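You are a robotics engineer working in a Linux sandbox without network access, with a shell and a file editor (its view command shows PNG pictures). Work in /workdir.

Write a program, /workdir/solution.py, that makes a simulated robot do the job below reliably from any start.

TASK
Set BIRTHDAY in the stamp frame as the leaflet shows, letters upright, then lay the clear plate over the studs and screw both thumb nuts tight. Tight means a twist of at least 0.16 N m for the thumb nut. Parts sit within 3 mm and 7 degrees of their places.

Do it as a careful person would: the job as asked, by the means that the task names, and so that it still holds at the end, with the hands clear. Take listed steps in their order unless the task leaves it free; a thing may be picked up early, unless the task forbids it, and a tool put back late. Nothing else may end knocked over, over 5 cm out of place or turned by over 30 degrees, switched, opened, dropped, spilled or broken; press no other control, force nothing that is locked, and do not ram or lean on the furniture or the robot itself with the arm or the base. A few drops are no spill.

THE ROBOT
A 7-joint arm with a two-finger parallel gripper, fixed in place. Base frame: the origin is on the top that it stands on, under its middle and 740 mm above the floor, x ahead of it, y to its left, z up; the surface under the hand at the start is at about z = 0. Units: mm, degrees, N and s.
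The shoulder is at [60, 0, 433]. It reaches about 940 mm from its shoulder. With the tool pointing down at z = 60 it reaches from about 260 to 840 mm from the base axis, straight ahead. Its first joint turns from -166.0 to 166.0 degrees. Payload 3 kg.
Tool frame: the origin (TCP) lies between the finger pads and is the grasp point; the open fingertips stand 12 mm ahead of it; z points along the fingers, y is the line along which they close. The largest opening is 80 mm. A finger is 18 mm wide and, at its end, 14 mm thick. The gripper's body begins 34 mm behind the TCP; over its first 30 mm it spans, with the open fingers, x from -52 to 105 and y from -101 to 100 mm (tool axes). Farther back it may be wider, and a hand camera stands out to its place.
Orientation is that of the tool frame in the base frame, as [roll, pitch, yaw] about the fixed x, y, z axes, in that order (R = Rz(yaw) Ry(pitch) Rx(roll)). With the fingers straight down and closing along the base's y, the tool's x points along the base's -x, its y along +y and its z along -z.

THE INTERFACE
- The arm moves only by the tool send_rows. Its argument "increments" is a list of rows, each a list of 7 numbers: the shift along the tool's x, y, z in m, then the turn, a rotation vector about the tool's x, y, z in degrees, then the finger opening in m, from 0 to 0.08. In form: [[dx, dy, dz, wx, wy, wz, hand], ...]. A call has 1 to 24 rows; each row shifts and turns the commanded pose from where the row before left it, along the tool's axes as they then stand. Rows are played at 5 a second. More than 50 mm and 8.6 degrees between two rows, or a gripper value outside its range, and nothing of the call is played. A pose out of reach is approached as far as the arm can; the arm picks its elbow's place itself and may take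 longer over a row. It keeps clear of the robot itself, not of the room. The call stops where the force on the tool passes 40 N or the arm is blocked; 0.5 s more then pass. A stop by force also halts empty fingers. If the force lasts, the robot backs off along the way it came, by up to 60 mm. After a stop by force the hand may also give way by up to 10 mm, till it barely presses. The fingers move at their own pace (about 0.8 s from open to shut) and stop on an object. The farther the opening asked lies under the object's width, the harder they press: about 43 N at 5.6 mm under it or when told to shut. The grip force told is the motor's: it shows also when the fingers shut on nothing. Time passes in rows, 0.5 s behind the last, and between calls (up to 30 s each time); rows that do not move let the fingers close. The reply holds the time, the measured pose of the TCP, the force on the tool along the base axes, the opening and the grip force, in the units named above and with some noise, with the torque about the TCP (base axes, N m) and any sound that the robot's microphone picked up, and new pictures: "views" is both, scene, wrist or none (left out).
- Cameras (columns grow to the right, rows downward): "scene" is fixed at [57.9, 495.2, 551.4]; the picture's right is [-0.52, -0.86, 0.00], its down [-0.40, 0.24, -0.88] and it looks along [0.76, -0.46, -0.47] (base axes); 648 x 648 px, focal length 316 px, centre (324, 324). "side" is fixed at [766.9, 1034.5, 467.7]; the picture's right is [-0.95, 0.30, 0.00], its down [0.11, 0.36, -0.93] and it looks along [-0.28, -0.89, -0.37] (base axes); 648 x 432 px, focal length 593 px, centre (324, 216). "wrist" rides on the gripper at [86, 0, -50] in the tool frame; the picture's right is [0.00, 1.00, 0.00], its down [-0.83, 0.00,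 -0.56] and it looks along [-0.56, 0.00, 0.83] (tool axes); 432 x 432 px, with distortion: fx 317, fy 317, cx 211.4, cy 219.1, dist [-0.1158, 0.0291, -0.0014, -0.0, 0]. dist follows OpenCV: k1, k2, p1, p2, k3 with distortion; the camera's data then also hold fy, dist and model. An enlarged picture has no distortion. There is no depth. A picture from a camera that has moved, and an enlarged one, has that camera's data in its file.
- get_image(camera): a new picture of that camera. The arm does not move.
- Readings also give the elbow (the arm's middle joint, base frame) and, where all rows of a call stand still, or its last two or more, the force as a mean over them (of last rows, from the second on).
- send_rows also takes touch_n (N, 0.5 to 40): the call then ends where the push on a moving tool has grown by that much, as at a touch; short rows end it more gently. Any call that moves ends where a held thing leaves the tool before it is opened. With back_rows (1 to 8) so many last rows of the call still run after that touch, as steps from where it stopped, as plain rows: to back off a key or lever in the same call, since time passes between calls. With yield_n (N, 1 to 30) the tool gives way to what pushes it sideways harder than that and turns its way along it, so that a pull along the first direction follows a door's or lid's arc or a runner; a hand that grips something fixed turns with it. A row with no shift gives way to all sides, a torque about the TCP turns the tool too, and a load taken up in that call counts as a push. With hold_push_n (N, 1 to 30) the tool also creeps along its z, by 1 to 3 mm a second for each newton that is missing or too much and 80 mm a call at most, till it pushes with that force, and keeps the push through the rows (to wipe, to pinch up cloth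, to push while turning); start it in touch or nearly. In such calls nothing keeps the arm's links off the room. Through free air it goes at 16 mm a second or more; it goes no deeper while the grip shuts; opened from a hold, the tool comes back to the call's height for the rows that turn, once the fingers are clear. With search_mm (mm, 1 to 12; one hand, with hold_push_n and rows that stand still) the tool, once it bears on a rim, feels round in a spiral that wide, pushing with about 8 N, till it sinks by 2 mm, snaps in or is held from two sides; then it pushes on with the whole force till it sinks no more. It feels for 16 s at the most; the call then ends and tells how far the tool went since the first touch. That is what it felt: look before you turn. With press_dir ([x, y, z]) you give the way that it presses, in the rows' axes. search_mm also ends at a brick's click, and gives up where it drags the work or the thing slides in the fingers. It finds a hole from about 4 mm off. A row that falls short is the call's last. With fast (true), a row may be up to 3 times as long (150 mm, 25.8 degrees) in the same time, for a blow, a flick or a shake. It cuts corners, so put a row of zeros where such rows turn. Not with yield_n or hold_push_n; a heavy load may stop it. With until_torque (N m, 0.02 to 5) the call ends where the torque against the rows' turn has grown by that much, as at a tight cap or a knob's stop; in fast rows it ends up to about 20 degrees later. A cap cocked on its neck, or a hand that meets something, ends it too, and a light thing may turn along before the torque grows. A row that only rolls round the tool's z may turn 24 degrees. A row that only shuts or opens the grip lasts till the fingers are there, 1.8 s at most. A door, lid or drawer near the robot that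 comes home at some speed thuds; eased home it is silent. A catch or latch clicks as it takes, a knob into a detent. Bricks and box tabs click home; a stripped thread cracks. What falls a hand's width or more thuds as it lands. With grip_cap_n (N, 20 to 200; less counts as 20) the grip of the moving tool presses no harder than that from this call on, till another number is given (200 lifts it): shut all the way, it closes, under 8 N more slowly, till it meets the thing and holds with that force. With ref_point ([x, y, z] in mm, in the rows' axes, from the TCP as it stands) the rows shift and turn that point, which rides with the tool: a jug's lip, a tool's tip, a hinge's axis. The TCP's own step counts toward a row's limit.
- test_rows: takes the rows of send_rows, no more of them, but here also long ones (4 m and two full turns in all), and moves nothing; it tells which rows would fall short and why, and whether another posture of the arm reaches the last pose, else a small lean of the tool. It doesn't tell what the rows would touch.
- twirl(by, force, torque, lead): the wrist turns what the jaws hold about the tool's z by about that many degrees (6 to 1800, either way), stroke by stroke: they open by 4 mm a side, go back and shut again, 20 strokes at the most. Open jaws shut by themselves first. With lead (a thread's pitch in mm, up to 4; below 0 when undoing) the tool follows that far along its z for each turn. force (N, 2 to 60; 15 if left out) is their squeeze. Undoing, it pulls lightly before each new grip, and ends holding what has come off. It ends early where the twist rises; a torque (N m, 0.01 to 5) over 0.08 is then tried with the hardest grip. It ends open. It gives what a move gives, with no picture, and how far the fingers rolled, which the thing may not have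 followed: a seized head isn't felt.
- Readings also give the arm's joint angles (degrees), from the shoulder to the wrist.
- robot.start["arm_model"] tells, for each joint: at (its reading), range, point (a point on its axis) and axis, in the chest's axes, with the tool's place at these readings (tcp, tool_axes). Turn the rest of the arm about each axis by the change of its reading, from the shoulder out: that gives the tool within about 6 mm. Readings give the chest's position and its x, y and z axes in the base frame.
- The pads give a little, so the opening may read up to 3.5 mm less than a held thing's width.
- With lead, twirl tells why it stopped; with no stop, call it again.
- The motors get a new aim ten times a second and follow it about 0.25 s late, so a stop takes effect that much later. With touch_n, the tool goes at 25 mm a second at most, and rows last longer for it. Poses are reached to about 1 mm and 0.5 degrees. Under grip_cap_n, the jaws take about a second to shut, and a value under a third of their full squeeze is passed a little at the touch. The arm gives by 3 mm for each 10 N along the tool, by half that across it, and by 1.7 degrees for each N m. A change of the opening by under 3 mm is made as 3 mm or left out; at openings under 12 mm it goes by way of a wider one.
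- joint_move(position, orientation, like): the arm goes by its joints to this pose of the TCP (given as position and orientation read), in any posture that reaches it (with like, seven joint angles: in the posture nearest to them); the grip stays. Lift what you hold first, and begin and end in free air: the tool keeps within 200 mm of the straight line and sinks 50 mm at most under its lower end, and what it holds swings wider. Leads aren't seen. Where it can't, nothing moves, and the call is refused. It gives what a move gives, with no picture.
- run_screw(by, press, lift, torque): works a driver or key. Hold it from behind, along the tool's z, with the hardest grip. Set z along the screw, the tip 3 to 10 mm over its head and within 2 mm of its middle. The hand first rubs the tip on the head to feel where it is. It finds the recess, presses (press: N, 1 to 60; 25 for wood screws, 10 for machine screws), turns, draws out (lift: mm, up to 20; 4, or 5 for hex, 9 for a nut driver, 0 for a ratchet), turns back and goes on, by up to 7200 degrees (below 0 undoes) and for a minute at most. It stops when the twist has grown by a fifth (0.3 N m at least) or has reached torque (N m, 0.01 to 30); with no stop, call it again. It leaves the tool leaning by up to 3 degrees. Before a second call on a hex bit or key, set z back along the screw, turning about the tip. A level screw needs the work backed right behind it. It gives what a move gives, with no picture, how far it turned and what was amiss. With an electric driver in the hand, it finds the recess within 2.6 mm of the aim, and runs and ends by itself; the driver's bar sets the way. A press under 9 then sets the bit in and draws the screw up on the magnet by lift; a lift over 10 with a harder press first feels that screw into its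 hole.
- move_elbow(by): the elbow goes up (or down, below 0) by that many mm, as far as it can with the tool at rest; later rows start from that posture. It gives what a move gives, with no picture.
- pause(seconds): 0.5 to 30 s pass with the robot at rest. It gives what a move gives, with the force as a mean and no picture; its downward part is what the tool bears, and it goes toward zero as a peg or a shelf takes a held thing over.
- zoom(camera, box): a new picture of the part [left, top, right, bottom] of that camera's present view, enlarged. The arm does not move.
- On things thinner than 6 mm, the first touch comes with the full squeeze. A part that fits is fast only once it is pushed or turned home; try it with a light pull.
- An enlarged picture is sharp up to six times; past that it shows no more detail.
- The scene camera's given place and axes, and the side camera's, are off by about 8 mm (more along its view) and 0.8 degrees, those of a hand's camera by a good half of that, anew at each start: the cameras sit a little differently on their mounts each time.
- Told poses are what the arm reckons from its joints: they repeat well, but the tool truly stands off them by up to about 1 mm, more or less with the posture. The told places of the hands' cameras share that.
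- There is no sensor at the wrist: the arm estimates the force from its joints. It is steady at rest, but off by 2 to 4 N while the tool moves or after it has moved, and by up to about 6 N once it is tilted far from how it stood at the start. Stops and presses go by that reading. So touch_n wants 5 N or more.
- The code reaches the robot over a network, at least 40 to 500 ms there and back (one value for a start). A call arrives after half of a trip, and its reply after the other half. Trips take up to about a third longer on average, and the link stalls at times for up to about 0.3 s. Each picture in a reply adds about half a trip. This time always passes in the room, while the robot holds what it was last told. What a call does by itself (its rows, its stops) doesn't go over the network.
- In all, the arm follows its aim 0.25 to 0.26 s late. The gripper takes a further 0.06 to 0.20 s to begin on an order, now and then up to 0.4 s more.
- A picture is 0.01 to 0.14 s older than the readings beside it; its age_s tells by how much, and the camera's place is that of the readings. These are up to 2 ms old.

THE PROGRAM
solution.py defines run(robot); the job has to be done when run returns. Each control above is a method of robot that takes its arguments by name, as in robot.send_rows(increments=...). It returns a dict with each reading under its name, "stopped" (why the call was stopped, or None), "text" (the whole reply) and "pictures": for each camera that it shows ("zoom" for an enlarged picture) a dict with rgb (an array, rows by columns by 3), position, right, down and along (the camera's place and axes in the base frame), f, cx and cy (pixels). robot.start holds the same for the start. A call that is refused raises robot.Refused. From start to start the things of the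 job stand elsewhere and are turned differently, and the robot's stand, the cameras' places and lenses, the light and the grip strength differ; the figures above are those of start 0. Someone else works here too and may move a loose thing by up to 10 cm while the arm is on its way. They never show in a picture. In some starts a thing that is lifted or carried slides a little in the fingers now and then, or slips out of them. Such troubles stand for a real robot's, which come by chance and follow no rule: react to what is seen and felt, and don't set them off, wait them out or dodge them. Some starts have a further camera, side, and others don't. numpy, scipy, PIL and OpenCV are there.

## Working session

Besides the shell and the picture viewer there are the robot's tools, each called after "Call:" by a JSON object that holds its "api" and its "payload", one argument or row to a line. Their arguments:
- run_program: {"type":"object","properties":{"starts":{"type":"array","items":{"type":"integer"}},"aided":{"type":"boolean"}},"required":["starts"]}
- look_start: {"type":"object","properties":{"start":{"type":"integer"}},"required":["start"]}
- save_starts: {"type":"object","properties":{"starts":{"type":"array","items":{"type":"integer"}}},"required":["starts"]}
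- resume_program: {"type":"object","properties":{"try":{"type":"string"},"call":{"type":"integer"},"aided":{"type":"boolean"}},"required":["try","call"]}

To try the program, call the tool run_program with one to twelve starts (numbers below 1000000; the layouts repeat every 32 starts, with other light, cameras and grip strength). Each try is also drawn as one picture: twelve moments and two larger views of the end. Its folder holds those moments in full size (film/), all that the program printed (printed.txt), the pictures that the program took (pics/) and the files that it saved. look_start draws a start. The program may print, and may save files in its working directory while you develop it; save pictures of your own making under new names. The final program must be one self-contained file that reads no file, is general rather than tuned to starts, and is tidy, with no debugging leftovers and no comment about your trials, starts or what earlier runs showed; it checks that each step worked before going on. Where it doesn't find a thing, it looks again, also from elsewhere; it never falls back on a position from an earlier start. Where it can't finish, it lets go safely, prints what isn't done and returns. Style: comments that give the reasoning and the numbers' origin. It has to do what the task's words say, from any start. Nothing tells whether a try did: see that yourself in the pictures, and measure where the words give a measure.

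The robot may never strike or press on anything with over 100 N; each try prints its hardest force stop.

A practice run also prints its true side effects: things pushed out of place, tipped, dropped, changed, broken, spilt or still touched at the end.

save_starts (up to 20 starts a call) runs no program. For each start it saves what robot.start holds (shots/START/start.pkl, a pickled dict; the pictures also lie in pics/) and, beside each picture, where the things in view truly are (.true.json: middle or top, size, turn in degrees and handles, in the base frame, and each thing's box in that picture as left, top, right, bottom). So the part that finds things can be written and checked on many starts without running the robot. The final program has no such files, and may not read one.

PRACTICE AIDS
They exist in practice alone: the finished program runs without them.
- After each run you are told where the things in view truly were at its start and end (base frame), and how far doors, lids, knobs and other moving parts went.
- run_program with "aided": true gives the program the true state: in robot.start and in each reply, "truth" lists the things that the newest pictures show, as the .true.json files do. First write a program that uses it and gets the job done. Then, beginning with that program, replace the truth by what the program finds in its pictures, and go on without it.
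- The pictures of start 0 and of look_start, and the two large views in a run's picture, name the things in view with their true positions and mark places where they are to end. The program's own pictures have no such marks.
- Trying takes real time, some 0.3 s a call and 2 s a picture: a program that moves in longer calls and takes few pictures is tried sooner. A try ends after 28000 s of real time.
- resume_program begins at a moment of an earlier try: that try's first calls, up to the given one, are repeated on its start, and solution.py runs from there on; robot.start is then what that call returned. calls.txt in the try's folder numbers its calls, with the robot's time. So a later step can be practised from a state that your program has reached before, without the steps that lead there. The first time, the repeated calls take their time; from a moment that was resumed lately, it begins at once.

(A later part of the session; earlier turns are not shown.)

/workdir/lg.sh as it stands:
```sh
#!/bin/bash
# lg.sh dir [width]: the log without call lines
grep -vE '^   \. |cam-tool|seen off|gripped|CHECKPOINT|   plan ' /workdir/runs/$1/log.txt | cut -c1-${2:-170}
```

```bash
cd /workdir; cat src/h_bench.py src/i_plan.py
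```

```text
# ---------------------------------------------------------------- keeping track of the parts
WORD = 'BIRTHDAY'
# Six wide views cover the work area round the frame; these are their middles in its axes.
OVERLOOK = ((80, -140), (-140, -140), (-360, -140), (-360, 100), (-140, 100), (80, 100))


class Bench:
    """What is known of the table and the things on it."""

    def __init__(self, arm, frame):
        self.arm, self.room = arm, Room()
        self.home = frame       # the frame's pose at the start, the numbers at -y
        self.frame = Frame('frame')
        self.started = {}       # the studs that hold their nuts, and where they were felt
        self.pegs = [Peg(letter) for letter in WORD]
        self.nuts = [Nut('first nut', 'nut'), Nut('second nut', 'nut')]
        self.plate = Plate('plate')
        self.parts = self.pegs + self.nuts + [self.plate]
        self.leads = []         # (paint, point) of patches that may be parts
        self.load = None        # the part in the fingers

    @property
    def filled(self):
        """The sockets that hold their pegs."""
        return [k for k, peg in enumerate(self.pegs) if peg in self.frame.riders]

    def put(self, part, T):
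        """Notes where a part is; None where that isn't known."""
        part.T = T
        if T is not None:
            part.last = apply(T, part.middle)
        self.room.put(part.name, [] if T is None or part in self.frame.riders else part.boxes(T))
        for rider, own in part.riders.items():
            self.put(rider, None if T is None else T @ own)

    def mount(self, part, T):
        """Notes that the part sits on the frame at T, or with None that it no longer does."""
        if T is None:
            del self.frame.riders[part]
        else:
            self.frame.riders[part] = inv(self.frame.T) @ T
        self.put(part, T)
        self.put(self.frame, self.frame.T)

    def travel(self, T, opening=None):
        arm = self.arm
        load = self.load and self.load.outline(self.load.held)
        gap = arm.gap if self.load else max(arm.gap, opening or 0)
        if not arm.follow(self.room.route(arm.aim, T, gap, load) + [T], opening):
            raise Trouble('the arm was stopped: ' + arm.stop)
        if norm(arm.T[:3, 3] - T[:3, 3]) > 4 or norm(turn_between(arm.T, T)) > 3:
            arm.note(arm.robot.move_elbow(by=80))
            dbg('   fell short', arm.T[:3, 3] - T[:3, 3], turn_between(arm.T, T))

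    def overlook(self, roll=0.0, shift=0.0):
        """Wide pictures of the whole work area, from above the leaflet's height."""
        arm, views = self.arm, []
        arm.straight(reachable(at_height(arm.aim, max(arm.aim[2, 3], 330))), 40)
        for x, y in OVERLOOK:
            point = apply(self.home, (x + shift, y - abs(shift), -FRAME_TOP))
            T = reachable(looking_at(point, hand(azimuth(point) - roll, 15), 400, 28), 25)
            # The wall stands some 380 mm behind the frame.
            T = reachable(shifted(T, -self.home[:3, 1] * max(apply(inv(self.home), T[:3, 3])[1] - 200, 0)))
            if arm.swing(T):
                views.append(arm.picture())
        if len(views) < 3:
            raise Trouble('the arm was stopped on its look round')
        return views

    def survey(self):
        views = self.overlook()
        # The table in front of the frame is mostly bare, so its colour tells the camera's cast.
        patches = [view.flatten(self.home @ pose((-80, -140, -FRAME_TOP)), (200, 70), 4) for view in views]
        table = np.vstack([image[shown] for image, shown in patches]) + 1.0
        table = table[table.max(1) < 250]
        self.arm.gain[:] = TABLE_COLOUR / np.median(table / table[:, 1:2], 0)
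        self.furnish(Plan(views, self.home))
        self.note_leads(views)
        # Parts that stand upright are known by their marks, so these are settled first.
        for fallen, part in itertools.product((False, True), self.parts):
            self.follow_leads(part, 0, fallen)

    def furnish(self, plan):
        """Fills the room with what stands round the frame."""
        room, floor = self.room, at_height(self.home, 0)
        room.put('holder', [block(floor, 236, 68, 13), block(floor, 223, 57, HOLDER_RIM),
                            block(floor, 279, 24, 8), block(floor, 267, 10, 11)])
        self.put(self.frame, self.home)
        rack, board, leaflet = plan.wooden(RACK_SIZE), plan.wooden(BOARD_SIZE), plan.leaflet()
        if rack is not None:
            # The two spare pegs stand in it.
            room.put('rack', [block(rack, *RACK_SIZE)])
            room.put('spares', [block(rack @ pose((*at, 0)), 22, 28, 39) for at in ((0, 33), (-40, -33))])
        if board is not None:
            # The plate comes on two rails.
            room.put('board', [block(board, *BOARD_SIZE)] + [block(board @ pose((x, 0, 0)), 16, 60, 18) for x in (-115, 5)])
            self.plate.last = apply(board, (-55, 0, 21))
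        if leaflet is None:
            raise Trouble('the leaflet is not to be seen, so the hand cannot keep clear of it')
        # Another kit's leaflet leans beside it, and the wall is right behind their tops.
        lean = leaflet @ pose(turn=rot('x', -np.degrees(np.arctan2(LEAFLET_DEPTH, LEAFLET_HEIGHT))))
        length = np.hypot(LEAFLET_DEPTH, LEAFLET_HEIGHT)
        room.put('leaflets', [box(lean, (-LEAFLET_WIDTH / 2 - 10, -3, 0), (LEAFLET_WIDTH / 2 + 10, 200, length)),
                              box(lean, (LEAFLET_WIDTH / 2 + 40, -20, 0), (900, 200, length))])
        room.put('wall', [box(leaflet, (-2000, LEAFLET_DEPTH, 0), (2000, 900, 2000))], edges=False)
        # Whatever isn't bare table beyond the frame's right end belongs to the other kit.
        bare, seen = plan.bare()
        rows, columns = np.nonzero(cv2.morphologyEx((seen & ~bare).astype(np.uint8), cv2.MORPH_OPEN, np.ones((17, 17))))
        points = plan.points(columns, rows)
        local = apply(inv(floor), points)
        other = (local[:, 0] > 185) & (local[:, 1] > -120) & (room.distance(points, set(room.things) - {'stand'}) > 70)
        if other.any():
            room.put('other kit', [box(floor, (*local[other, :2].min(0) - 5, 0), (700, 300, 62))])
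        rows, columns = np.nonzero(cv2.erode(cv2.medianBlur(bare.astype(np.uint8), 21), np.ones((31, 31)), borderValue=0)[::8, ::8])
        self.bare = plan.points(8 * columns, 8 * rows)

    def foreign(self, point):
        """Whether a patch of paint there belongs to a leaflet, the other kit or a spare peg."""
        return self.room.away(point, 'leaflets', 'wall', 'stand', 'other kit') < 0 or self.room.away(point, 'spares') < 2

    def note_leads(self, views):
        """Gathers the patches of paint in wide pictures; those that more of them show come first."""
        groups = []
        for view, paint in itertools.product(views, PAINT):
            for point, _ in paint_spots(view, paint):
                if self.foreign(point) or radius(point) > 950:
                    continue
                same = [points for kind, points in groups if kind == paint and norm(points[0] - point) < 25]
                same[0].append(point) if same else groups.append((paint, [point]))
        self.leads = [(paint, np.median(points, 0)) for paint, points in sorted(groups, key=lambda g: -len(g[1]))]
        dbg('leads', [(k, len(p), apply(inv(self.home), p[0])[:2].astype(int).tolist()) for k, p in groups])

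    def taken(self, point, slack):
        """Whether a known peg or nut is at that point."""
        return any(part.T is not None and norm((part.last - point)[:2]) < slack for part in self.pegs + self.nuts)

    def viewpoint(self, point, distance, attempt):
        """A clear pose over the point; each attempt looks from another side."""
        rolls = np.roll((0, -90, 90, -170), -attempt)
        for roll in rolls:
            T = vantage(point, roll, distance, 27, 135)
            if self.room.clearance(T, self.arm.gap) > 20:
                return T
        return vantage(point, 0, 400, 27)

    def recognise(self, part, point, fallen=True):
        """The part's pose from an enlarged picture round the point, or None."""
        if part is self.frame:
            return self.read_frame(part.T)
        view = self.arm.zoom(point, part.reach)
        if view is None:
            return None
        floors = self.room.floors(point, 16)
        perches = [*part.perches] * bool(self.room.away(point * (1, 1, 0), 'holder') < 10)
        if part is self.plate:
            # It lies on its rails, or else on whatever is under it.
            for top in [24.0] + [floor + 6 for floor in floors + perches]:
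                T = find_plate(view, pose(view.on_level(view.project(point), top)), 45)
                T = on_floor(view, T, top, 4.5)
                if T is not None:
                    return T
            return None
        for floor in floors + perches:
            T = part.upright(view, point, floor)
            if T is not None:
                return T
        # Brass and yellow paint are alike, so the better fit decides what lies there.
        rival = {'R': self.nuts[0], 'nut': self.pegs[2]}.get(part.paint)
        if not fallen or part.spot(view, point) is None \
                or rival and any(rival.upright(view, point, floor) is not None for floor in floors):
            return None
        fits = [(kind, *kind.fallen(view, mask, floor)) for kind in (part, rival) if kind
                for mask in [kind.spot(view, point)] if mask is not None for floor in floors]
        kind, T, score = max(fits, key=lambda fit: fit[2])
        dbg('   fallen', part.name, [(k.name, float(round(s, 2)), round(tilt_of(T))) for k, T, s in fits])
        keep('fallen%d' % self.arm.robot.n, (part.name, plain(view), point, floors, T))
        return T if kind is part and score > 0 else None

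    def read_frame(self, guess):
        """The frame's pose from the letters in it, which are sought round the guess; or None."""
        seats = {k: socket(guess, k)[:3, 3] for k in self.filled}
        view = self.arm.zoom(list(seats.values()), 24)
        letters = {k: view and read_letter(view, WORD[k], seat, 10, True) for k, seat in seats.items()}
        keep('word%d' % self.arm.robot.n, (plain(view), guess, letters))
        letters = {k: T[:3, 3] for k, T in letters.items() if T is not None and abs(yaw_of(inv(guess) @ T)) < 20}
        if len(letters) < 3:
            return None
        # The letters' height is seen to a millimetre; on the table and in the holder it is known.
        seen = np.median([p[2] for p in letters.values()])
        top = next((z for z in (PEG_HEIGHT, FRAME_TOP + PEG_TOP) if abs(seen - z) < 3), seen)
        along, middle = np.polyfit(SOCKET_X[list(letters)], view.on_level(view.project(list(letters.values())), top), 1)
        dbg('   word', list(letters), 'seen %.1f' % seen, 'scale %.3f' % norm(along), middle)
        if abs(norm(along) - 1) > 0.06:
            return None
        # On the table, pegs that no plate holds down are pushed up.
        top = FRAME_SIZE[2] if top == PEG_HEIGHT and not self.frame.clamped else top - PEG_TOP
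        return flat(*middle[:2], top, np.degrees(np.arctan2(along[1], along[0])))

    def scan(self, point, attempt, fallen, distance=240):
        """Looks down on the point and notes the missing parts round it."""
        self.travel(self.viewpoint(point, distance, attempt))
        view = self.arm.picture()
        for part in self.pegs + self.nuts:
            spots = [p for p, _ in paint_spots(view, part.paint)] if part.T is None and part is not self.load else []
            # Glare can bleach a part's top, so the point itself is tried, too.
            spots += [p for paint, p in self.leads if part.T is None and paint == part.paint and norm(p - point) < 5
                      and all(norm(p - q) > 20 for q in spots)]
            for spot in sorted(spots, key=lambda p: norm(p - point)):
                if norm(spot - point) > 0.6 * distance or self.foreign(spot) or self.taken(spot, 16) \
                        or not view.shows(view.project(spot), 25):
                    continue
                T = self.recognise(part, spot, fallen)
                if T is not None and not self.taken(apply(T, part.middle), 12):
                    self.put(part, T)
                    dbg('found', part.name, T[:3, 3], round(yaw_of(T)), round(tilt_of(T)))
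                    break

    def follow_leads(self, part, attempt, fallen=True):
        """Looks where the part was last and where its paint showed."""
        if part.T is not None:
            return
        if part is self.plate:
            return self.look_for_plate(attempt)
        if part is self.frame:
            return self.look_for_frame(attempt)
        if part.last is not None:
            self.scan(part.last, attempt, fallen, 300)
        for paint, point in self.leads:
            if part.T is None and paint == part.paint and not self.taken(point, 20):
                self.scan(point, attempt, fallen)

    def look_for_plate(self, attempt):
        plate = self.plate
        points = [] if plate.last is None else [plate.last]
        if attempt:
            points += [apply(self.home, (x, y, -20)) for x, y in OVERLOOK]
        for point in points:
            self.travel(self.viewpoint(point, 300, attempt))
            view = self.arm.picture()
            for T in (find_plate(view, pose((*point[:2], top)), 130) for top in (24, 6)):
                T = None if T is None else self.recognise(plate, T[:3, 3])
                if T is not None:
                    dbg('found plate', T[:3, 3], yaw_of(T))
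                    return self.put(plate, T)

    def look_for_frame(self, attempt):
        """Any one letter in it tells where to read the others."""
        frame, pegs = self.frame, [self.pegs[k] for k in self.filled]
        leads = [point for paint, point in self.leads if attempt and paint in [peg.paint for peg in pegs]]
        for point in [frame.last] + leads:
            self.scan(point, attempt, False, 280)
            guesses = [peg.T @ inv(frame.riders[peg]) for peg in pegs if peg.T is not None]
            self.put(frame, next((T for T in map(self.read_frame, guesses) if T is not None), None))
            if frame.T is not None:
                return

    def find(self, part):
        for attempt in range(4):
            if attempt and part.T is None and part is not self.plate:
                self.note_leads(self.overlook((0, 0, -70, 60)[attempt], (0, 0, 70, -70)[attempt]))
            self.follow_leads(part, attempt)
        if part.T is None:
            raise Trouble('the %s is not to be seen' % part.name)

    def free_spot(self, part):
        """A place on the bare table, well within reach, with room for the part and the hand."""
        room = np.minimum(self.room.distance(self.bare + 10 * UP, ('table', part.name)), 125)
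        # A long part needs room at its ends, too, in one way of laying it at least.
        ends = [[side * 0.4 * np.ptp(part.points[:, 0]) * rot('z', yaw)[:, 0] for side in (-1, 0, 1)] for yaw in range(0, 180, 30)]
        away, nearest = KDTree(self.bare).query(self.bare + np.array(ends)[:, :, None])
        room = np.where(away < 12, room[nearest], 0).min(1).max(0)
        cost = -3 * room + np.array([2 * max(abs(radius(p) - 520) - 60, 0) + 0.2 * norm(p - part.last) for p in self.bare])
        if room[cost.argmin()] < 45:
            raise Trouble('there is no free place on the table')
        return self.bare[cost.argmin()]


# ---------------------------------------------------------------- choosing grasps
# A place is a part's pose with a cost, and the angle that it is to be turned there, clockwise.
# A stance is the hand's pose and opening for one place.
Place = collections.namedtuple('Place', 'cost T span', defaults=[0])
Stance = collections.namedtuple('Stance', 'cost place tool opening')
Move = collections.namedtuple('Move', 'cost grasp start end')


def worst(measure, tools, *arguments):
    """The highest of the measure's answers for these poses, or None if one of them is None."""
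    answers = list(itertools.takewhile(lambda answer: answer is not None, (measure(T, *arguments) for T in tools)))
    return max(answers) if len(answers) == len(tools) else None


class Planner:
    """Finds the cheapest grasp for taking a part from one place to another. A cost of 1 stands
    for a lean of 40 degrees, or for 3 mm of clearance where 5 are wanted."""

    def __init__(self, room, part, grasps=None):
        self.room, self.part, self.but = room, part, (part.name,)
        self.grasps = grasps or part.grasps
        self.known = {}

    def strain(self, tool):
        """The cost of a pose for the arm, or None where it can't be had."""
        # Leaning by more than 53 degrees, the hand's body would be on the table.
        if tool[2, 2] > -0.6:
            return None
        spare = min(reserve(tool), reserve(shifted(tool, self.part.hover * UP)))
        roll = lean_and_roll(tool)[1]
        margin = min(roll - ROLL_RANGE[0], ROLL_RANGE[1] - roll)
        if spare < 0 or margin < 0:
            return None
        failures = sum(norm((T - tool)[:3, 3]) < 5 and norm(turn_between(T, tool)) < 15 for T in self.part.failed)
        return tilt_of(tool) / 40 + max(15 - spare, 0) / 20 + max(20 - margin, 0) / 40 + 2 * failures

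    def crowding(self, tool, width):
        """The cost of what stands round the hand and the opening that goes with it, or None."""
        best = None
        for play, cost in ((6, 0.0), (3, 0.6)):
            opening = width + 2 * play
            # The fingertips may come close to what is under them, but want room at their sides.
            clear = self.room.clearance(shifted(tool, 3 * UP), opening, self.but)
            if clear < 0.5 or min(self.room.clearance(tool, gap, self.but) for gap in (opening, width)) < 0.7:
                continue
            cost += max(5 - clear, 0) / 2
            if best is None or cost < best[0]:
                best = cost, opening
            if cost < 0.6:
                break
        return best

    def options(self, places):
        """For each grasp, its stances at these places by the arm's cost alone, cheapest first."""
        key = id(places)
            table = {}
            for place in places:
                turned = np.array([place.T @ flat(0, 0, 0, -a) for a in np.arange(0, place.span + 1, 22.5)])
                for k, grip in enumerate(self.grasps):
                    tools = turned @ grip.tool
                    strain = worst(self.strain, tools)
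                    if strain is not None:
                        table.setdefault(k, []).append((place.cost + strain, place, tools))
            self.known[key] = places, {k: sorted(rows, key=lambda r: r[0]) for k, rows in table.items()}, {}
        return self.known[key][1:]

    def stance(self, k, places):
        table, stances = self.options(places)
        if k not in stances:
            best = None
            for cost, place, tools in table.get(k, ()):
                if best and cost >= best.cost:
                    break
                crowding = worst(self.crowding, tools, self.grasps[k].width)
                if crowding and (best is None or cost + crowding[0] < best.cost):
                    best = Stance(cost + crowding[0], place, tools[0], crowding[1])
            stances[k] = best
        return stances[k]

    def cheapest(self, sources, targets):
        starts, ends = self.options(sources)[0], self.options(targets)[0]
        grasps, best = self.grasps, None
        for least, k in sorted((grasps[k].cost + starts[k][0][0] + ends[k][0][0], k) for k in starts if k in ends):
            if best and least >= best.cost:
                break
            start = self.stance(k, sources)
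            end = start and self.stance(k, targets)
            if end and (best is None or grasps[k].cost + start.cost + end.cost < best.cost):
                best = Move(grasps[k].cost + start.cost + end.cost, grasps[k], start, end)
        return best

    def alike(self, T, cost=0.0):
        return [Place(cost, T @ flat(0, 0, 0, turn)) for turn in self.part.turns]

    def stages(self, at):
        """The ways to stand the part at that point of the table, and the ways to lay it there."""
        part, outward = self.part, azimuth(at)
        upright = [rot('z', outward + yaw) for yaw in range(0, 360 // len(part.turns), 30)]
        lying = [rot('z', outward + yaw) @ axes for axes in part.lying for yaw in range(0, 360, 90)]
        return [[self.alike(T) for T in (part.standing(axes, at) for axes in ways)
                 if self.room.distance(part.outline(T), ('table', part.name)).min() > 12] for ways in (upright, lying)]

    def plan(self, goals, spot):
        """The next move, and whether it ends at a goal. If no one grasp suits both ends, the part
        is first stood on the table at `spot()`, or, failing that, laid there."""
        part = self.part
        here = self.alike(part.T)
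        direct = self.cheapest(here, goals)
        if direct and direct.cost < 4.5:
            return direct, True
        upright, lying = self.stages(spot())
        best = self.by_way_of(here, upright, goals)
        # A second grasp takes time and is one more chance for a slip.
        if direct and (best is None or direct.cost < best[0] + 1):
            return direct, True
        if best is None:
            best = self.by_way_of(here, lying, sum(upright[::2], []))
        # The room's boxes are generous, and the fingers stop at a touch: so a part that is hemmed
        # in is tried where they nearly fit.
        for by in (3, 6, 9):
            best = best or Planner(self.room.shrunk(by), part).by_way_of(here, upright + lying, sum(upright[::2], []))
        if best is None:
            raise Trouble('the %s cannot be gripped where it is' % part.name)
        return best[1], False

    def by_way_of(self, here, stages, goals):
        ways = []
        for stage in stages:
            first = self.cheapest(here, stage)
            second = first and self.cheapest(stage, goals)
            if second:
                ways.append((first.cost + second.cost, first))
        return min(ways, key=lambda way: way[0], default=None)
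```

```bash
cd /workdir; cat src/j_handle.py src/k_steps.py; cat src/dev.py src/x_all.py dv.py
```

```text
# ---------------------------------------------------------------- picking up and putting down
def pick(bench, part, move):
    """Grips the part and lifts it a little."""
    arm, start, width = bench.arm, move.start, move.grasp.width
    bench.travel(shifted(start.tool, part.hover * UP), start.opening)
    # Someone may have moved it while the arm was on its way.
    bench.put(part, bench.recognise(part, part.last))
    if part.T is None:
        raise Trouble('the %s is not where it was' % part.name)
    T = min((part.T @ flat(0, 0, 0, turn) for turn in part.turns), key=lambda T: norm(turn_between(T, start.place.T)))
    dbg('   seen off', T[:3, 3] - start.place.T[:3, 3], turn_between(start.place.T, T))
    if norm(T[:3, 3] - start.place.T[:3, 3]) > 5 or norm(turn_between(T, start.place.T)) > 8:
        raise Trouble('the %s has moved' % part.name)
    tool = T @ move.grasp.tool
    # From 22 mm up the fingertips still clear the part.
    part.failed.append(tool)    # till it has worked
    if not arm.trim(shifted(tool, 22 * UP), 0.4):
        raise Trouble('the hand met something over the ' + part.name)
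    depth = arm.T[2, 3] - tool[2, 3]
    short = depth - arm.feel_down(depth, 8, (depth - 2, depth))
    if short > 3:
        bench.put(part, None)
        raise Trouble('the fingers met something %.0f mm short of the %s' % (short, part.name))
    arm.grip(0, grip_cap_n=part.squeeze)
    bench.put(part, None)
    # The pads give, so that the opening reads up to 3.5 mm less than the width.
    if not width - 3.6 < arm.gap < width + 2:
        arm.grip(start.opening)
        raise Trouble('the fingers closed to %.1f mm on the %s' % (arm.gap, part.name))
    # Closing, the pads centre the part and square it; the rest stays as it was seen.
    nominal = inv(move.grasp.tool)
    off = inv(arm.T) @ T @ move.grasp.tool
    part.held = pose(off[:3, 3] * (1, 0, 1), rot('y', turn_between(np.eye(4), off)[1])) @ nominal
    part.width, bench.load = width, part
    dbg('   gripped', part.name, 'off', off[:3, 3], turn_between(np.eye(4), off), 'gap', arm.gap)
    if not arm.rise(15):
        raise Trouble('the %s did not come up: %s' % (part.name, arm.stop))
    part.failed.pop()


def has_slid(bench):
    """Looks how the part sits in the fingers now, and notes it."""
    arm, part = bench.arm, bench.load
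    if arm.gap < part.width - 4.5:
        raise Trouble('the %s has left the fingers' % part.name)
    if part is bench.frame:
        return False    # it finds its place by feel
    view = arm.zoom(apply(arm.T @ part.held, part.points), 9)
    held, met = part.fit_held(view, arm.T, part.held)
    middle = apply(part.held, part.bodies[0].mean(0))
    shift, ray = apply(held, part.bodies[0].mean(0)) - middle, unit(middle - CAMERA)
    pivot = turn_between(np.eye(4), held @ inv(part.held))[1]
    # The picture is good to 0.3 mm across its ray and 1.5 mm along it, and to a degree or two.
    slid = met > 0.6 and (abs(np.cross(ray, shift)[1]) > 1.1 or abs(shift @ ray) > 4 or abs(pivot) > part.steady)
    dbg('   held', part.name, 'across %.2f y %.2f ray %.2f pivot %.1f met %.2f' % (np.cross(ray, shift)[1], shift[1], shift @ ray, pivot, met), 'SLID' if slid else '')
    keep('held%d' % arm.robot.n, (part.name, plain(view), arm.T, part.held, held, arm.gap))
    if slid:
        part.held = shifted(held, -np.clip(shift @ ray, -1.2, 1.2) * ray - (0, shift[1], 0))
    # The pads centre the part, so what shows beside their middle is the camera's own error.
    if met > 0.75 and abs(shift[1]) < 1.8:
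        arm.mount = shifted(arm.mount, -shift[1] * arm.camera[1, :3])
    return slid


def stance_as_held(bench, places):
    part = bench.load
    return Planner(bench.room, part, [Grasp(0, inv(part.held), part.width)]).stance(0, places)


def carry(bench, end, places, height):
    """Brings the held part over its place. If it slides on the way, the stance is chosen anew."""
    for _ in range(4):
        bench.travel(shifted(end.place.T @ inv(bench.load.held), height * UP))
        if not has_slid(bench):
            return end
        end = stance_as_held(bench, places)
        if end is None:
            break
    raise Trouble('the %s has slid too far in the fingers' % bench.load.name)


def let_go(bench, opening):
    arm, part = bench.arm, bench.load
    part.last = apply(arm.T @ part.held, part.middle)
    arm.grip(opening)
    bench.load = None


def put_down(bench, end):
    """Stands the held part on the table."""
    arm, part = bench.arm, bench.load
    bench.travel(shifted(end.place.T @ inv(part.held), 45 * UP))
    has_slid(bench)
    tool = end.place.T @ inv(part.held)
    if not arm.straight(shifted(tool, 8 * UP), 12, 1):
        raise Trouble('the %s met something on its way down' % part.name)
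    arm.feel_down(arm.T[2, 3] - tool[2, 3] + 0.7, 6, (0, 10))
    let_go(bench, end.opening)
    bench.put(part, end.place.T)
    arm.rise(30)


def fetch(bench, part, goals):
    """Gets the part into the fingers with a grasp that suits one of the goals. Returns the stance there."""
    for _ in range(4):
        bench.find(part)
        move, final = Planner(bench.room, part).plan(goals, lambda: bench.free_spot(part))
        dbg('MOVE', part.name, 'final' if final else 'stage', 'cost %.1f' % move.cost, 'width', move.grasp.width,
            'tool in part', move.grasp.tool[:3, 3], 'lean %d %d' % (tilt_of(move.start.tool), tilt_of(move.end.tool)),
            'start %.1f end %.1f place %.1f' % (move.start.cost, move.end.cost, move.end.place.cost), 'cpu %d' % _time.process_time())
        pick(bench, part, move)
        if final:
            return move.end
        put_down(bench, move.end)
    raise Trouble('the %s did not stay as it was put down' % part.name)


def recover(bench):
    """Frees the hand after a mishap: what it still holds goes to a free place on the table."""
    arm, part = bench.arm, bench.load
    if part and arm.gap < part.width - 4.5:
        part.last = np.array([*arm.T[:2, 3], 15.0])
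        bench.load = part = None
    if not part:
        arm.grip(max(arm.opening, arm.gap + 6 * (arm.opening == 0)))
    arm.rise(max(100 - arm.T[2, 3], 10))
    if part:
        upright, lying = Planner(bench.room, part).stages(bench.free_spot(part))
        end = stance_as_held(bench, sum(upright, [])) or stance_as_held(bench, sum(lying, []))
        if end is None:
            raise Trouble('the %s cannot be put down as it is held' % part.name)
        put_down(bench, end)


def insist(bench, step, *arguments):
    """Tries a step again after a mishap, from what is then seen."""
    for attempt in range(8):
        try:
            if attempt:
                recover(bench)
            return step(bench, *arguments)
        except Trouble as trouble:
            dbg('TROUBLE', trouble)
            last = trouble
    raise last


# ---------------------------------------------------------------- the pegs
# Places to try round the aim, nearest first, along and across the camera's way. The camera judges
# across it better.
FEELS = ((0, 0), (0.8, 0), (-0.8, 0), (0, 0.7), (0, -0.7), (1.5, 0), (-1.5, 0), (0.9, 0.8), (-0.9, -0.8),
         (0.9, -0.8), (-0.9, 0.8))


def measure_frame(bench, x, half=35.0):
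    """The frame's pose as seen from here, `half` mm either way from the point x along it. It has
    0.5 mm of play in its holder, and the arm's own error changes with its posture."""
    arm, T = bench.arm, bench.frame.T
    view = arm.zoom(apply(T, [(x - half, 0, 0), (x + half, 0, 0)]), 26)
    if view is None:
        return T
    if bench.load not in (None, bench.plate):
        view.hidden |= view.outline(apply(arm.T @ bench.load.held, bench.load.points * 1.08))
    keep('frame%d' % arm.robot.n, (plain(view), T, set(bench.filled), list(bench.started)))
    fitted, met = refit_frame(view, T, bench.filled, bench.started, LEVEL)
    shift = apply(fitted, (x, 0, 0)) - apply(T, (x, 0, 0))
    dbg('   frame at', x, shift @ T[:3, :3], '%.2f met %.2f' % (yaw_of(inv(T) @ fitted), met))
    if met < 0.5 or norm(shift) > 3:
        return T
    # A short piece of it doesn't tell its turn.
    return fitted if half > 80 else shifted(T, shift)


def feel_in(bench, tool, above, enough, deep, scale=1.0):
    """Lowers the held part into a hole. `tool` is the hand's pose at the first possible touch; the
    part is in once it is `enough` mm lower, and may go `deep` mm lower. Returns how far it went."""
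    arm = bench.arm
    along = unit(tool[:3, 0] * (1, 1, 0))
    for a, b in FEELS:
        aim = shifted(tool, above * UP + scale * (a * along + b * np.cross(UP, along)))
        if not arm.trim(aim):
            raise Trouble('the %s met something on its way: %s' % (bench.load.name, arm.stop))
        before = arm.T[:3, 3] - aim[:3, 3]
        arm.feel_down(arm.T[2, 3] - tool[2, 3] + deep, 7, (0, above + 3))
        depth = tool[2, 3] - arm.T[2, 3]
        dbg('   feel', (a, b), 'before', before, 'after', (arm.T[:3, 3] - aim[:3, 3])[:2], 'depth %.1f' % depth, arm.reply['wrist_force'])
        if arm.gap < bench.load.width - 4.5:
            raise Trouble('the %s has left the fingers' % bench.load.name)
        if depth > enough:
            return depth
        arm.rise(above + depth)
    raise Trouble('the %s does not go in' % bench.load.name)


def height_over(view, T, seat):
    """How far a part that is seen at T stands over its seat, or None if it isn't on the seat's
    axis. The height is where the camera's ray to it passes that axis."""
    if T is None:
        return None
    ray = T[:3, 3] - view.eye
    if unit(ray)[2] < -0.96:
        return None     # within 16 degrees of the axis, the ray doesn't tell
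    nearest = view.eye + ray * ((seat[:3, 3] - view.eye)[:2] @ ray[:2]) / (ray[:2] @ ray[:2])
    dbg('   height', nearest - seat[:3, 3], 'free', T[:3, 3] - seat[:3, 3])
    return nearest[2] - seat[2, 3] if norm((nearest - seat[:3, 3])[:2]) < 3 and norm(nearest - T[:3, 3]) < 8 else None


def looks(bench, point, distance=170):
    """Gives the caller a turn to look from where the hand is, and then from three other sides:
    glare bleaches a part from one side only."""
    yield
    for attempt in range(3):
        bench.travel(bench.viewpoint(point, distance, attempt))
        yield


def peg_height(bench, k):
    """How far the peg stands over its seat; None if it isn't upright in its socket."""
    seat = socket(bench.frame.T, k)
    for _ in looks(bench, seat[:3, 3]):
        view = bench.arm.zoom(seat[:3, 3] + 4 * UP, 24)
        T = view and read_letter(view, WORD[k], seat[:3, 3], 14)
        height = height_over(view, T, seat)
        if height is not None and abs(wrap(yaw_of(T) - yaw_of(seat))) < 12:
            return height
    return None


def peg_is_seated(bench, k):
    height = peg_height(bench, k)
    return height is not None and height < 2.5


def peg_places(frame, k):
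    """Where the fingers would meet a neighbour, the peg is let go higher and drops the last bit."""
    return [Place(lift / 8, socket(frame, k, lift)) for lift in (0, 5, 11)]


def set_peg(bench, k):
    arm, peg = bench.arm, bench.pegs[k]
    goals = peg_places(bench.frame.T, k)
    end = carry(bench, fetch(bench, peg, goals), goals, 40)
    frame = measure_frame(bench, SOCKET_X[k])
    # The tip is 33 mm under the top; the stem's shoulder comes 1.5 mm after it.
    entry = PEG_HEIGHT - PEG_TOP
    lift = apply(inv(socket(bench.frame.T, k)), end.place.T[:3, 3])[2]
    feel_in(bench, socket(frame, k, entry) @ inv(peg.held), 2.5, 6, entry - lift)
    let_go(bench, end.opening)
    arm.rise(50)
    if not peg_is_seated(bench, k):
        raise Trouble('the %s is not seated' % peg.name)
    bench.mount(peg, socket(bench.frame.T, k))


# ---------------------------------------------------------------- the plate
def lay_plate(bench):
    arm, plate = bench.arm, bench.plate
    goals = [Place(0, bench.frame.T @ flat(0, 0, PLATE_TOP, turn)) for turn in plate.turns]
    end = carry(bench, fetch(bench, plate, goals), goals, 30)
    seat = measure_frame(bench, 0, 105) @ inv(bench.frame.T) @ end.place.T
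    entry = STUD_TOP - COLLAR_TOP
    # Its holes take the studs' tips from 2 mm off. Caught on one stud, it sinks half way.
    feel_in(bench, shifted(seat, entry * UP) @ inv(plate.held), 3, entry - 2.5, entry + 1, 2)
    let_go(bench, end.opening)
    arm.rise(70)
    for _ in looks(bench, end.place.T[:3, 3], 240):
        view = arm.zoom(apply(end.place.T, plate.points), 10)
        T, met = fit_plate(view, end.place.T, ALL, (4.0, 2.0, 1.0))
        off = apply(inv(end.place.T) @ T, [(-STUD_X, 0, 0), (STUD_X, 0, 0)]) - [(-STUD_X, 0, 0), (STUD_X, 0, 0)]
        dbg('   laid', off.ravel(), 'met %.2f' % met)
        keep('laid%d' % arm.robot.n, (plain(view), end.place.T))
        if met > 0.5 and abs(off).max() < 3:
            return bench.mount(plate, end.place.T)
    raise Trouble('the plate does not lie flat over both studs')


# ---------------------------------------------------------------- the nuts
TRAVEL = 6.1            # from where the stud's tip takes it; the thread's pitch is 1 mm
TIGHT = 0.16            # N m, as the task asks
# Measured twists in N m at which the pads slip on a nut: for each newton of squeeze, and how much
# more it is at 110 degrees a second. 30 N thus give 0.27 N m; the thread bears 0.36.
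CLUTCH, QUICK_GAIN, NUT_SQUEEZE = 0.009, 0.03, 30


def nut_places(seat, lift, spans):
    return [Place(cost, seat @ flat(0, 0, lift, turn), span) for turn in Nut.turns for span, cost in spans]


def screwed(T, angle, room):
    """A nut's pose after that many degrees clockwise, with `room` mm left to its seat."""
    return T @ flat(0, 0, -min(angle / 360, room), -angle)


def strokes(bench, nut, seat):
    """The grasp and the stance for turning a nut on that seat, or None. Long strokes save time."""
    places = nut_places(seat, 0, ((180, 0), (135, 0.2), (90, 0.5)))
    return Planner(bench.room, nut, [grip for grip in nut.grasps if grip.tool[2, 2] < -0.6]).cheapest(places, places)


def start_nut(bench, nut, x):
    """Sets the nut on the stud's tip and turns it till the thread holds it."""
    arm = bench.arm
    goals = nut_places(bench.frame.T @ pose((x, 0, NUT_TOP)), TRAVEL, ((90, 0), (45, 0.7)))
    end = carry(bench, fetch(bench, nut, goals), goals, 20)
    tip = pose(apply(measure_frame(bench, x), (x, 0, STUD_TOP + 14)), end.place.T[:3, :3])
    # The nut's boss first feels the tip's height, 5 mm beside the bore. The bore takes the tip from
    # 1.4 mm off, and the nut then sinks by 2.3 mm.
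    tool = tip @ inv(nut.held)
    arm.trim(shifted(tool, 3 * UP + 5 * tool[:3, 1]), 0.5)
    arm.feel_down(8, 7, (0, 8))
    dbg('   tip felt', arm.T[2, 3] - tool[2, 3], arm.stop)
    if arm.stop:
        tool = at_height(tool, arm.T[2, 3])
    arm.rise(tool[2, 3] + 2.5 - arm.T[2, 3])
    feel_in(bench, tool, 2, 1.6, 4.5, 1.4)
    # A third of a millimetre keeps a push of 1 N on it.
    T = shifted(pose((arm.T @ nut.held)[:3, 3], tip[:3, :3]), -0.3 * UP)
    arm.play([screwed(T, a, TRAVEL) @ inv(nut.held) for a in np.arange(7.5, end.place.span + 1, 7.5)])
    let_go(bench, end.opening)
    arm.rise(50)
    return T[:2, 3]


def nut_height(bench, seat):
    """How far a nut stands over this seat; None if there is none on the stud."""
    for _ in looks(bench, seat[:3, 3]):
        view = bench.arm.zoom(seat[:3, 3] + 3 * UP, 24)
        height = view and height_over(view, upright_nut(view, seat[:3, 3] + 3 * UP, 8), seat)
        if height is not None:
            return height
    return None


def released(arm, opening):
    """Opens the fingers and returns the force that they held. The told force drifts by 4 N as the
    arm moves, but is steady while only the fingers do."""
    arm.settle()
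    held = np.array(arm.reply['wrist_force'])
    arm.grip(opening)
    arm.settle()
    return held - arm.reply['wrist_force']


def tighten_nut(bench, nut, seat, left):
    """Screws the nut down the `left` mm to its seat, stroke by stroke. Returns the last twist.

    The arm's told twist drifts by more than is asked for, so the pads serve as a clutch: when the
    nut stalls they ride up its knurls, and the opening grows by up to 1.6 mm."""
    arm = bench.arm
    way = strokes(bench, nut, seat)
    if way is None:
        raise Trouble('the hand has no room to turn the ' + nut.name)
    stance, span, drift = way.start, way.start.place.span, np.zeros(3)
    dbg('STROKES span', span, 'lean %d' % tilt_of(stance.tool), 'tool in part', way.grasp.tool[:3, 3], 'opening', stance.opening, 'cost %.1f' % stance.cost, 'cpu %d' % _time.process_time())

    def tool(angle):
        room = max(left, 0)
        return shifted(screwed(shifted(stance.place.T, room * UP), angle, room) @ way.grasp.tool, drift * angle / span)

    def take():
        if not arm.trim(tool(0), 0.5):
            raise Trouble('the hand met something at the ' + nut.name)
        arm.grip(0, grip_cap_n=NUT_SQUEEZE)

    def turn(angles, **options):
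        if not 20 < arm.gap < 25 or not arm.play([tool(a) for a in angles], **options):
            raise Trouble('the %s does not turn as it should; the opening is %.1f mm' % (nut.name, arm.gap))

    def turn_till_slip():
        least = arm.gap
        for angle in range(15, span + 1, 15):
            turn([angle])
            least = min(least, arm.gap)
            if arm.gap > least + 0.5:
                return angle
        return None

    def go_back(angle):
        force = released(arm, stance.opening)
        arm.play([tool(a) for a in range(angle, -1, -15)])
        dbg('   stroke left %.2f' % left, angle, 'open', force, 'drift', drift)
        return force

    bench.travel(shifted(stance.tool, (left + 22) * UP), stance.opening)
    slip = None
    while slip is None:
        # Two turns are to spare, in case the thread took late.
        if left < -2:
            raise Trouble('the %s does not get tight' % nut.name)
        take()
        if left > span / 360:
            turn(range(15, span + 1, 15))
        else:
            slip = turn_till_slip()
        twist = CLUTCH * arm.reply['finger_force']
        force = go_back(slip or span)
        # The arm strays from its told way by up to 1 mm, and 7 N from the side would tip the frame
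        # in its holder. So the next stroke gives way by half of the arm's 0.15 mm a newton.
        drift = np.clip(drift + 0.075 * force * (1, 1, 0), -1.5, 1.5)
        left -= span / 360
    if twist < 1.5 * TIGHT:
        # A weak grip leaves little to spare. In a quick stroke the fingers have no time to give way.
        take()
        turn(np.arange(22.5, 91, 22.5), fast=True)
        dbg('   snap', released(arm, stance.opening))
        arm.grip(stance.opening)
        twist += QUICK_GAIN
    arm.rise(50)
    return twist


def screw_nut(bench, nut, x):
    seat = bench.frame.T @ pose((x, 0, NUT_TOP))
    if x not in bench.started:
        bench.started[x] = start_nut(bench, nut, x)
    seat[:2, 3] = bench.started[x]
    height = nut_height(bench, seat)
    if height is None:
        del bench.started[x]
        bench.put(nut, None)
        raise Trouble('the %s is not on its stud' % nut.name)
    bench.put(nut, seat)
    # The height is seen to about 1 mm.
    twist = tighten_nut(bench, nut, seat, np.clip(height + 1, 0, TRAVEL - 0.3))
    height = nut_height(bench, seat)
    if height is None or height > 2:
        raise Trouble('the %s is tight, but not down on the plate' % nut.name)
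    bench.mount(nut, seat)
    return twist


# ---- development harness
import pickle as _pickle, time as _time, traceback as _tb
np.set_printoptions(precision=2, suppress=True, linewidth=170)
_log = None
def dbg(*a):
    print(*a, file=_log, flush=True)
def _short(r):
    keys=('clock','position','orientation','wrist_force','moment','finger_gap','finger_force','joint angles','elbow','chest position','chest axes','mean force')
    ex=[l[:150] for l in r['text'].split('\n') if l.split(':')[0] not in keys and not l.startswith(('joints allow','stopped in'))]
    return f"t{r['clock']} p{r['position']} o{r['orientation']} F{r['wrist_force']} Mz{r['moment'][2]} g{r['finger_gap']}/{r['finger_force']} q{[int(q) for q in r['joint angles']]} {(r['stopped'] or '')[:110]} {ex or ''}"
class Spy:
    def __init__(s, robot): s._r=robot; s.start=robot.start; s.Refused=robot.Refused; s.n=0; s.truth={}; s.last=[]
    def __getattr__(s, name):
        def call(**k):
            r=getattr(s._r,name)(**k); s.n+=1
            if r.get('truth'):
                s.last=r['truth']
                open('truth.txt','a').write('%d %s\n'%(s.n,'; '.join(' '.join(str(v) for k,v in t.items() if k in('name','centre','yaw','tilt')) for t in s.last)))
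            for t in r.get('truth',[]): s.truth[t['name']]=t
            if 'clock' in r: dbg('   .',s.n,name[:5],len(k.get('increments',[])),{a:b for a,b in k.items() if a!='increments'} or '',_short(r))
            elif name=='test_rows': dbg('   .',s.n,name,r['text'][:300])
            else: dbg('   .',s.n,name)
            return r
        return call
def _dev(robot, f):
    global _log
    _log=open('log.txt','w'); t=_time.time()
    try: f(Spy(robot))
    except Exception:
        dbg(_tb.format_exc()); print(_tb.format_exc()[-400:])
    dbg('real time',int(_time.time()-t),'cpu',int(_time.process_time()))
def keep(name, obj):
    _pickle.dump(obj, open(name+'.pkl','wb'))
def plain(v):
    return dict(vars(v))
def _register():
    import sys,types
    m=types.ModuleType(Bench.__module__); m.__dict__.update(globals()); sys.modules[Bench.__module__]=m
def checkpoint(b,tag=''):
    _register()
    class P(_pickle.Pickler):
        def persistent_id(s,o): return 'robot' if isinstance(o,Spy) else None
    P(open('ck%d.pkl'%b.arm.robot.n,'wb')).dump(b); dbg('CHECKPOINT',b.arm.robot.n,tag)
def restore(robot,f):
    class U(_pickle.Unpickler):
        def persistent_load(s,p): return robot
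        def find_class(s,m,n): return globals()[n] if n in globals() and m.split('.')[0] not in('numpy','scipy','collections') else super().find_class(m,n)
    b=U(open('/workdir/runs/'+f,'rb')).load(); robot.n=int(f.split('ck')[-1][:-4]); return b
def auto_restore(robot):
    r=robot._r.pause(seconds=0.5)
    c=[(l.split()[0],) for l in open('/workdir/resume.txt') if abs(float(l.split()[1])-r['clock'])<5]
    f=min(c,key=lambda f: norm(restore(robot,f[0]).arm.T[:3,3]-r['position']))[0]
    b=restore(robot,f); robot.n+=1; b.arm.note(r); dbg('RESTORED',f); return b

_run=run
def run(robot): _dev(robot,_run)
# offline loader: builds the library parts as a module
import glob,pickle,numpy as np,cv2
_src=''.join(open(f).read() for f in sorted(glob.glob('/workdir/src/[a-m]_*.py')))
exec(compile(_src,'libsrc','exec'))
open('/tmp/libsrc.py','w').write(_src)
import truth
np.set_printoptions(precision=2,suppress=True,linewidth=170)
def dbg(*a): print(*a)
def keep(*a): pass
def unplain(d):
    v=View.__new__(View); v.__dict__.update(d); return v
def load(f): return pickle.load(open(f,'rb'))
def save(f,img):
    if img.ndim==2: img=np.dstack([img]*3)
    cv2.imwrite(f,np.clip(img,0,255).astype(np.uint8)[...,::-1])
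import json
def picfile(f):
    d=json.load(open(f[:-4]+'.json')); d['rgb']=cv2.imread(f)[...,::-1].copy(); return d
def surveys():
    out={}
    for f in sorted(glob.glob('/workdir/runs/01[1-9]_start*/survey.pkl')): out[int(f.split('start')[1].split('/')[0])]=f[:-10]
    return out
def unplain(d,gain=None):
    v=View.__new__(View); v.gain=np.ones(3); v.__dict__.update(d)
    if gain is not None: v.gain=gain
    return v
def gain_of(S,frame):
    px=[]
    for w,_,_ in S:
        im,sh=unplain(w).flatten(frame@pose((-80,-140,-28.5)),(200,70),4); p=im[sh]; px.append(p[p.max(1)<250])
    px=np.vstack(px).astype(float)+1; return TABLE_COLOUR/np.median(px/px[:,1:2],0)
LET=dict(zip('red orange yellow green teal blue purple pink'.split(),'BIRTHDAY'))
def draw(im,v,T,bodies,c=(0,255,0)):
    for b in bodies:
        cv2.polylines(im,[cv2.convexHull((v.project(apply(T,b))*8).astype(np.int32))],True,c,1,cv2.LINE_AA,3)
def grid(r,c): r=r+[r[0]*0]*(-len(r)%c); return np.vstack([np.hstack(r[i:i+c]) for i in range(0,len(r),c)])
import pickle as _p, time as _time
def bench_of(f):
    class U(_p.Unpickler):
        def persistent_load(s,p): return None
        def find_class(s,m,n): return globals()[n] if n in globals() and m.split('.')[0] not in('numpy','scipy','collections') else super().find_class(m,n)
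    return U(open('/workdir/runs/'+f,'rb')).load()
```

```bash
cd /workdir; for s in 19 21 23; do echo "=== $s"; ./lg.sh 033_start$s 170 | grep -v "^   \(held\|frame at\|feel\|height\|stroke\|seen off\|gripped\)" | tail -32; ls runs/033_start$s; done
```

```text
=== 19
sighting side [786.  106.   28.5] [791.95 101.66  32.16]
FRAME [777.8  104.26  28.5 ] -0.16197429151275966 mount [-5.13 -2.36 -1.06] [-0.41  0.34  0.29] miss 0.08887268687636615 6
leads [('R', 6, [-135, -78]), ('R', 4, [-55, 67]), ('A', 6, [-142, -25]), ('nut', 6, [-135, -78]), ('nut', 4, [-56, 65]), ('B', 3, [-334, -115]), ('R', 2, [-210, -190]), 
found peg B [442.27  -9.95  33.  ] -122 0
found peg T [ 458.02 -128.38   33.  ] 33 0
found peg H [454.03 -83.42  33.  ] 56 0
found peg D [500.93 -73.34  33.  ] 49 0
found first nut [567.63 -87.45  14.  ] 0 0
found peg I [367.68 208.56  33.  ] -103 0
found peg Y [416.24 225.52  33.  ] -33 0
found peg R [644.08  24.04  33.  ] 50 0
found second nut [723.18 174.16  14.  ] 0 0
found plate [579.88 242.14  24.  ] 177.6006126420816
   fallen peg A [('peg A', 0.34, 84)]
found peg A [641.07  79.32   9.21] -2 84
SOCKET 0 0.0
MOVE peg B final cost 0.0 width 22 tool in part [0. 0. 2.] lean 0 0 start 0.0 end 0.0 place 0.0 cpu 16
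SOCKET 1 0.0
MOVE peg I final cost 0.1 width 22 tool in part [ 2.5 -0.   2. ] lean 0 0 start 0.0 end 0.0 place 0.0 cpu 18
SOCKET 2 0.0
MOVE peg R final cost 0.1 width 22 tool in part [2.5 0.  2. ] lean 0 0 start 0.0 end 0.0 place 0.0 cpu 19
SOCKET 3 0.0
MOVE peg T final cost 0.4 width 22 tool in part [2.5 0.  2. ] lean 0 0 start 0.3 end 0.0 place 0.0 cpu 21
SOCKET 4 0.0
MOVE peg H final cost 0.1 width 22 tool in part [2.5 0.  2. ] lean 0 0 start 0.0 end 0.0 place 0.0 cpu 22
SOCKET 5 0.0
MOVE peg D final cost 0.1 width 22 tool in part [2.5 0.  2. ] lean 0 0 start 0.0 end 0.0 place 0.0 cpu 24
SOCKET 6 0.5
MOVE peg A stage cost 1.2 width 16 tool in part [ -7.88   0.   -22.61] lean 4 4 start 0.1 end 0.1 place 0.0 cpu 27
   fallen peg A [('peg A', 0.27, 2)]
TROUBLE the peg A has moved
real time 425 cpu 49
calls.txt
ck76.pkl
fallen206.pkl
fallen76.pkl
film
film.png
frame108.pkl
frame129.pkl
frame152.pkl
frame172.pkl
frame194.pkl
frame87.pkl
held107.pkl
held128.pkl
held151.pkl
held171.pkl
held193.pkl
held86.pkl
log.txt
pics
printed.txt
solution.py
truth.txt
=== 21
MOVE peg Y final cost 0.7 width 22 tool in part [ 2.5 -0.   2. ] lean 0 0 start 0.6 end 0.0 place 0.0 cpu 16
SOCKET 6 0.0
MOVE peg A final cost 2.2 width 16 tool in part [0. 0. 2.] lean 0 0 start 0.0 end 1.9 place 1.4 cpu 19
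SOCKET 5 0.0
MOVE peg D final cost 0.1 width 22 tool in part [-2.5  0.   2. ] lean 0 0 start 0.0 end 0.0 place 0.0 cpu 21
SOCKET 4 0.0
MOVE peg H final cost 0.1 width 22 tool in part [-2.5  0.   2. ] lean 0 0 start 0.0 end 0.0 place 0.0 cpu 23
SOCKET 3 0.0
MOVE peg T final cost 0.1 width 22 tool in part [-2.5  0.   2. ] lean 0 0 start 0.0 end 0.0 place 0.0 cpu 25
SOCKET 2 0.0
MOVE peg R final cost 4.1 width 16 tool in part [-0.   -0.94  5.36] lean 19 19 start 1.0 end 1.9 place 1.4 cpu 27
SOCKET 1 0.0
MOVE peg I final cost 0.1 width 22 tool in part [-2.5  0.   2. ] lean 0 0 start 0.0 end 0.0 place 0.0 cpu 29
SOCKET 0 0.0
MOVE peg B stage cost 6.1 width 16 tool in part [-12.12   0.   -31.  ] lean 36 35 start 2.2 end 0.9 place 0.0 cpu 38
   fallen peg B [('peg B', 0.31, 81)]
TROUBLE the peg B has moved
MOVE peg B stage cost 5.4 width 22 tool in part [-13.16   0.    -1.21] lean 20 14 start 3.1 end 0.4 place 0.0 cpu 41
   fallen peg B [('peg B', -0.01, 0)]
TROUBLE the peg B is not where it was
   fallen peg B [('peg B', 0.14, 84)]
found peg B [558.01 195.62   9.21] -100 84
MOVE peg B stage cost 6.1 width 16 tool in part [-12.12   0.   -31.  ] lean 36 35 start 2.2 end 0.9 place 0.0 cpu 51
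   fallen peg B [('peg B', 0.21, 84)]
TROUBLE the peg B has moved
MOVE peg B stage cost 6.0 width 16 tool in part [-13.16   0.   -28.79] lean 29 26 start 2.3 end 0.7 place 0.0 cpu 56
   fallen peg B [('peg B', 0.14, 89)]
TROUBLE the peg B has moved
MOVE peg B stage cost 7.1 width 16 tool in part [-10.72   0.   -33.  ] lean 41 46 start 2.8 end 1.3 place 0.0 cpu 60
   fallen peg B [('peg B', 0.23, 1)]
TROUBLE the peg B has moved
real time 520 cpu 78
calls.txt
ck88.pkl
fallen250.pkl
fallen255.pkl
fallen261.pkl
fallen264.pkl
fallen269.pkl
fallen274.pkl
fallen88.pkl
film
film.png
frame102.pkl
frame123.pkl
frame146.pkl
frame168.pkl
frame191.pkl
frame214.pkl
frame238.pkl
held101.pkl
held122.pkl
held145.pkl
held167.pkl
held190.pkl
held213.pkl
held237.pkl
log.txt
pics
printed.txt
solution.py
truth.txt
=== 23
found peg A [335.28 207.53  33.  ] 56 0
found peg T [826.3  -35.85  33.  ] 83 0
found peg Y [837.79  48.25  33.  ] -111 0
found peg H [ 609.38 -132.79   33.  ] 78 0
found peg D [631.46 157.73  33.  ] -45 0
found first nut [712.15 -18.17  14.  ] 0 0
found plate [592.83 231.17  24.  ] -0.30168757165304294
   fallen second nut [('second nut', 0.34, 54), ('second nut', 0.34, 54), ('peg R', 0.09, 81), ('peg R', 0.1, 84)]
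found second nut [780.56 281.92  16.2 ] -96 54
SOCKET 0 0.0
MOVE peg B final cost 0.0 width 22 tool in part [0. 0. 2.] lean 0 0 start 0.0 end 0.0 place 0.0 cpu 16
SOCKET 1 0.0
MOVE peg I final cost 0.1 width 22 tool in part [2.5 0.  2. ] lean 0 0 start 0.0 end 0.0 place 0.0 cpu 18
SOCKET 2 0.0
MOVE peg R final cost 0.9 width 22 tool in part [1.07 0.   2.31] lean 10 10 start 0.3 end 0.5 place 0.0 cpu 20
SOCKET 3 0.0
MOVE peg T final cost 0.5 width 22 tool in part [2.5 0.  2. ] lean 0 0 start 0.4 end 0.0 place 0.0 cpu 21
SOCKET 4 0.0
MOVE peg H final cost 0.1 width 22 tool in part [2.5 0.  2. ] lean 0 0 start 0.0 end 0.0 place 0.0 cpu 23
SOCKET 5 0.0
MOVE peg D final cost 0.1 width 22 tool in part [2.5 0.  2. ] lean 0 0 start 0.0 end 0.0 place 0.0 cpu 25
SOCKET 6 0.5
MOVE peg A final cost 0.6 width 22 tool in part [2.5 0.  2. ] lean 0 0 start 0.0 end 0.5 place 0.0 cpu 27
SOCKET 7 0.5
MOVE peg Y stage cost 0.9 width 22 tool in part [ 1.39 -0.    1.88] lean 10 10 start 0.7 end 0.3 place 0.0 cpu 29
MOVE peg Y final cost 0.9 width 22 tool in part [1.07 0.   2.31] lean 10 10 start 0.3 end 0.5 place 0.0 cpu 31
MOVE plate final cost 0.0 width 30 tool in part [-35.   0.   3.] lean 0 0 start 0.0 end 0.0 place 0.0 cpu 34
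   laid [ 1.17  0.13 -0.    1.17 -0.41  0.07] met 0.90
MOVE first nut final cost 0.0 width 23 tool in part [0. 0. 1.] lean 0 0 start 0.0 end 0.0 place 0.0 cpu 35
   tip felt 0.09965657330747035 stopped in row 7: the force on the tool changed by as much as was asked; the commanded pose now lies on the row's line, as far along as th
STROKES span 180 lean 0 tool in part [0. 0. 1.] opening 35 cost 0.0 cpu 38
real time 1080 cpu 101
calls.txt
ck283.pkl
ck304.pkl
ck467.pkl
ck82.pkl
fallen82.pkl
film
film.png
frame118.pkl
frame139.pkl
frame159.pkl
frame179.pkl
frame199.pkl
frame222.pkl
frame261.pkl
frame295.pkl
frame315.pkl
frame94.pkl
held117.pkl
held138.pkl
held158.pkl
held178.pkl
held198.pkl
held221.pkl
held242.pkl
held260.pkl
held294.pkl
held314.pkl
held93.pkl
laid304.pkl
log.txt
pics
printed.txt
solution.py
truth.txt
```

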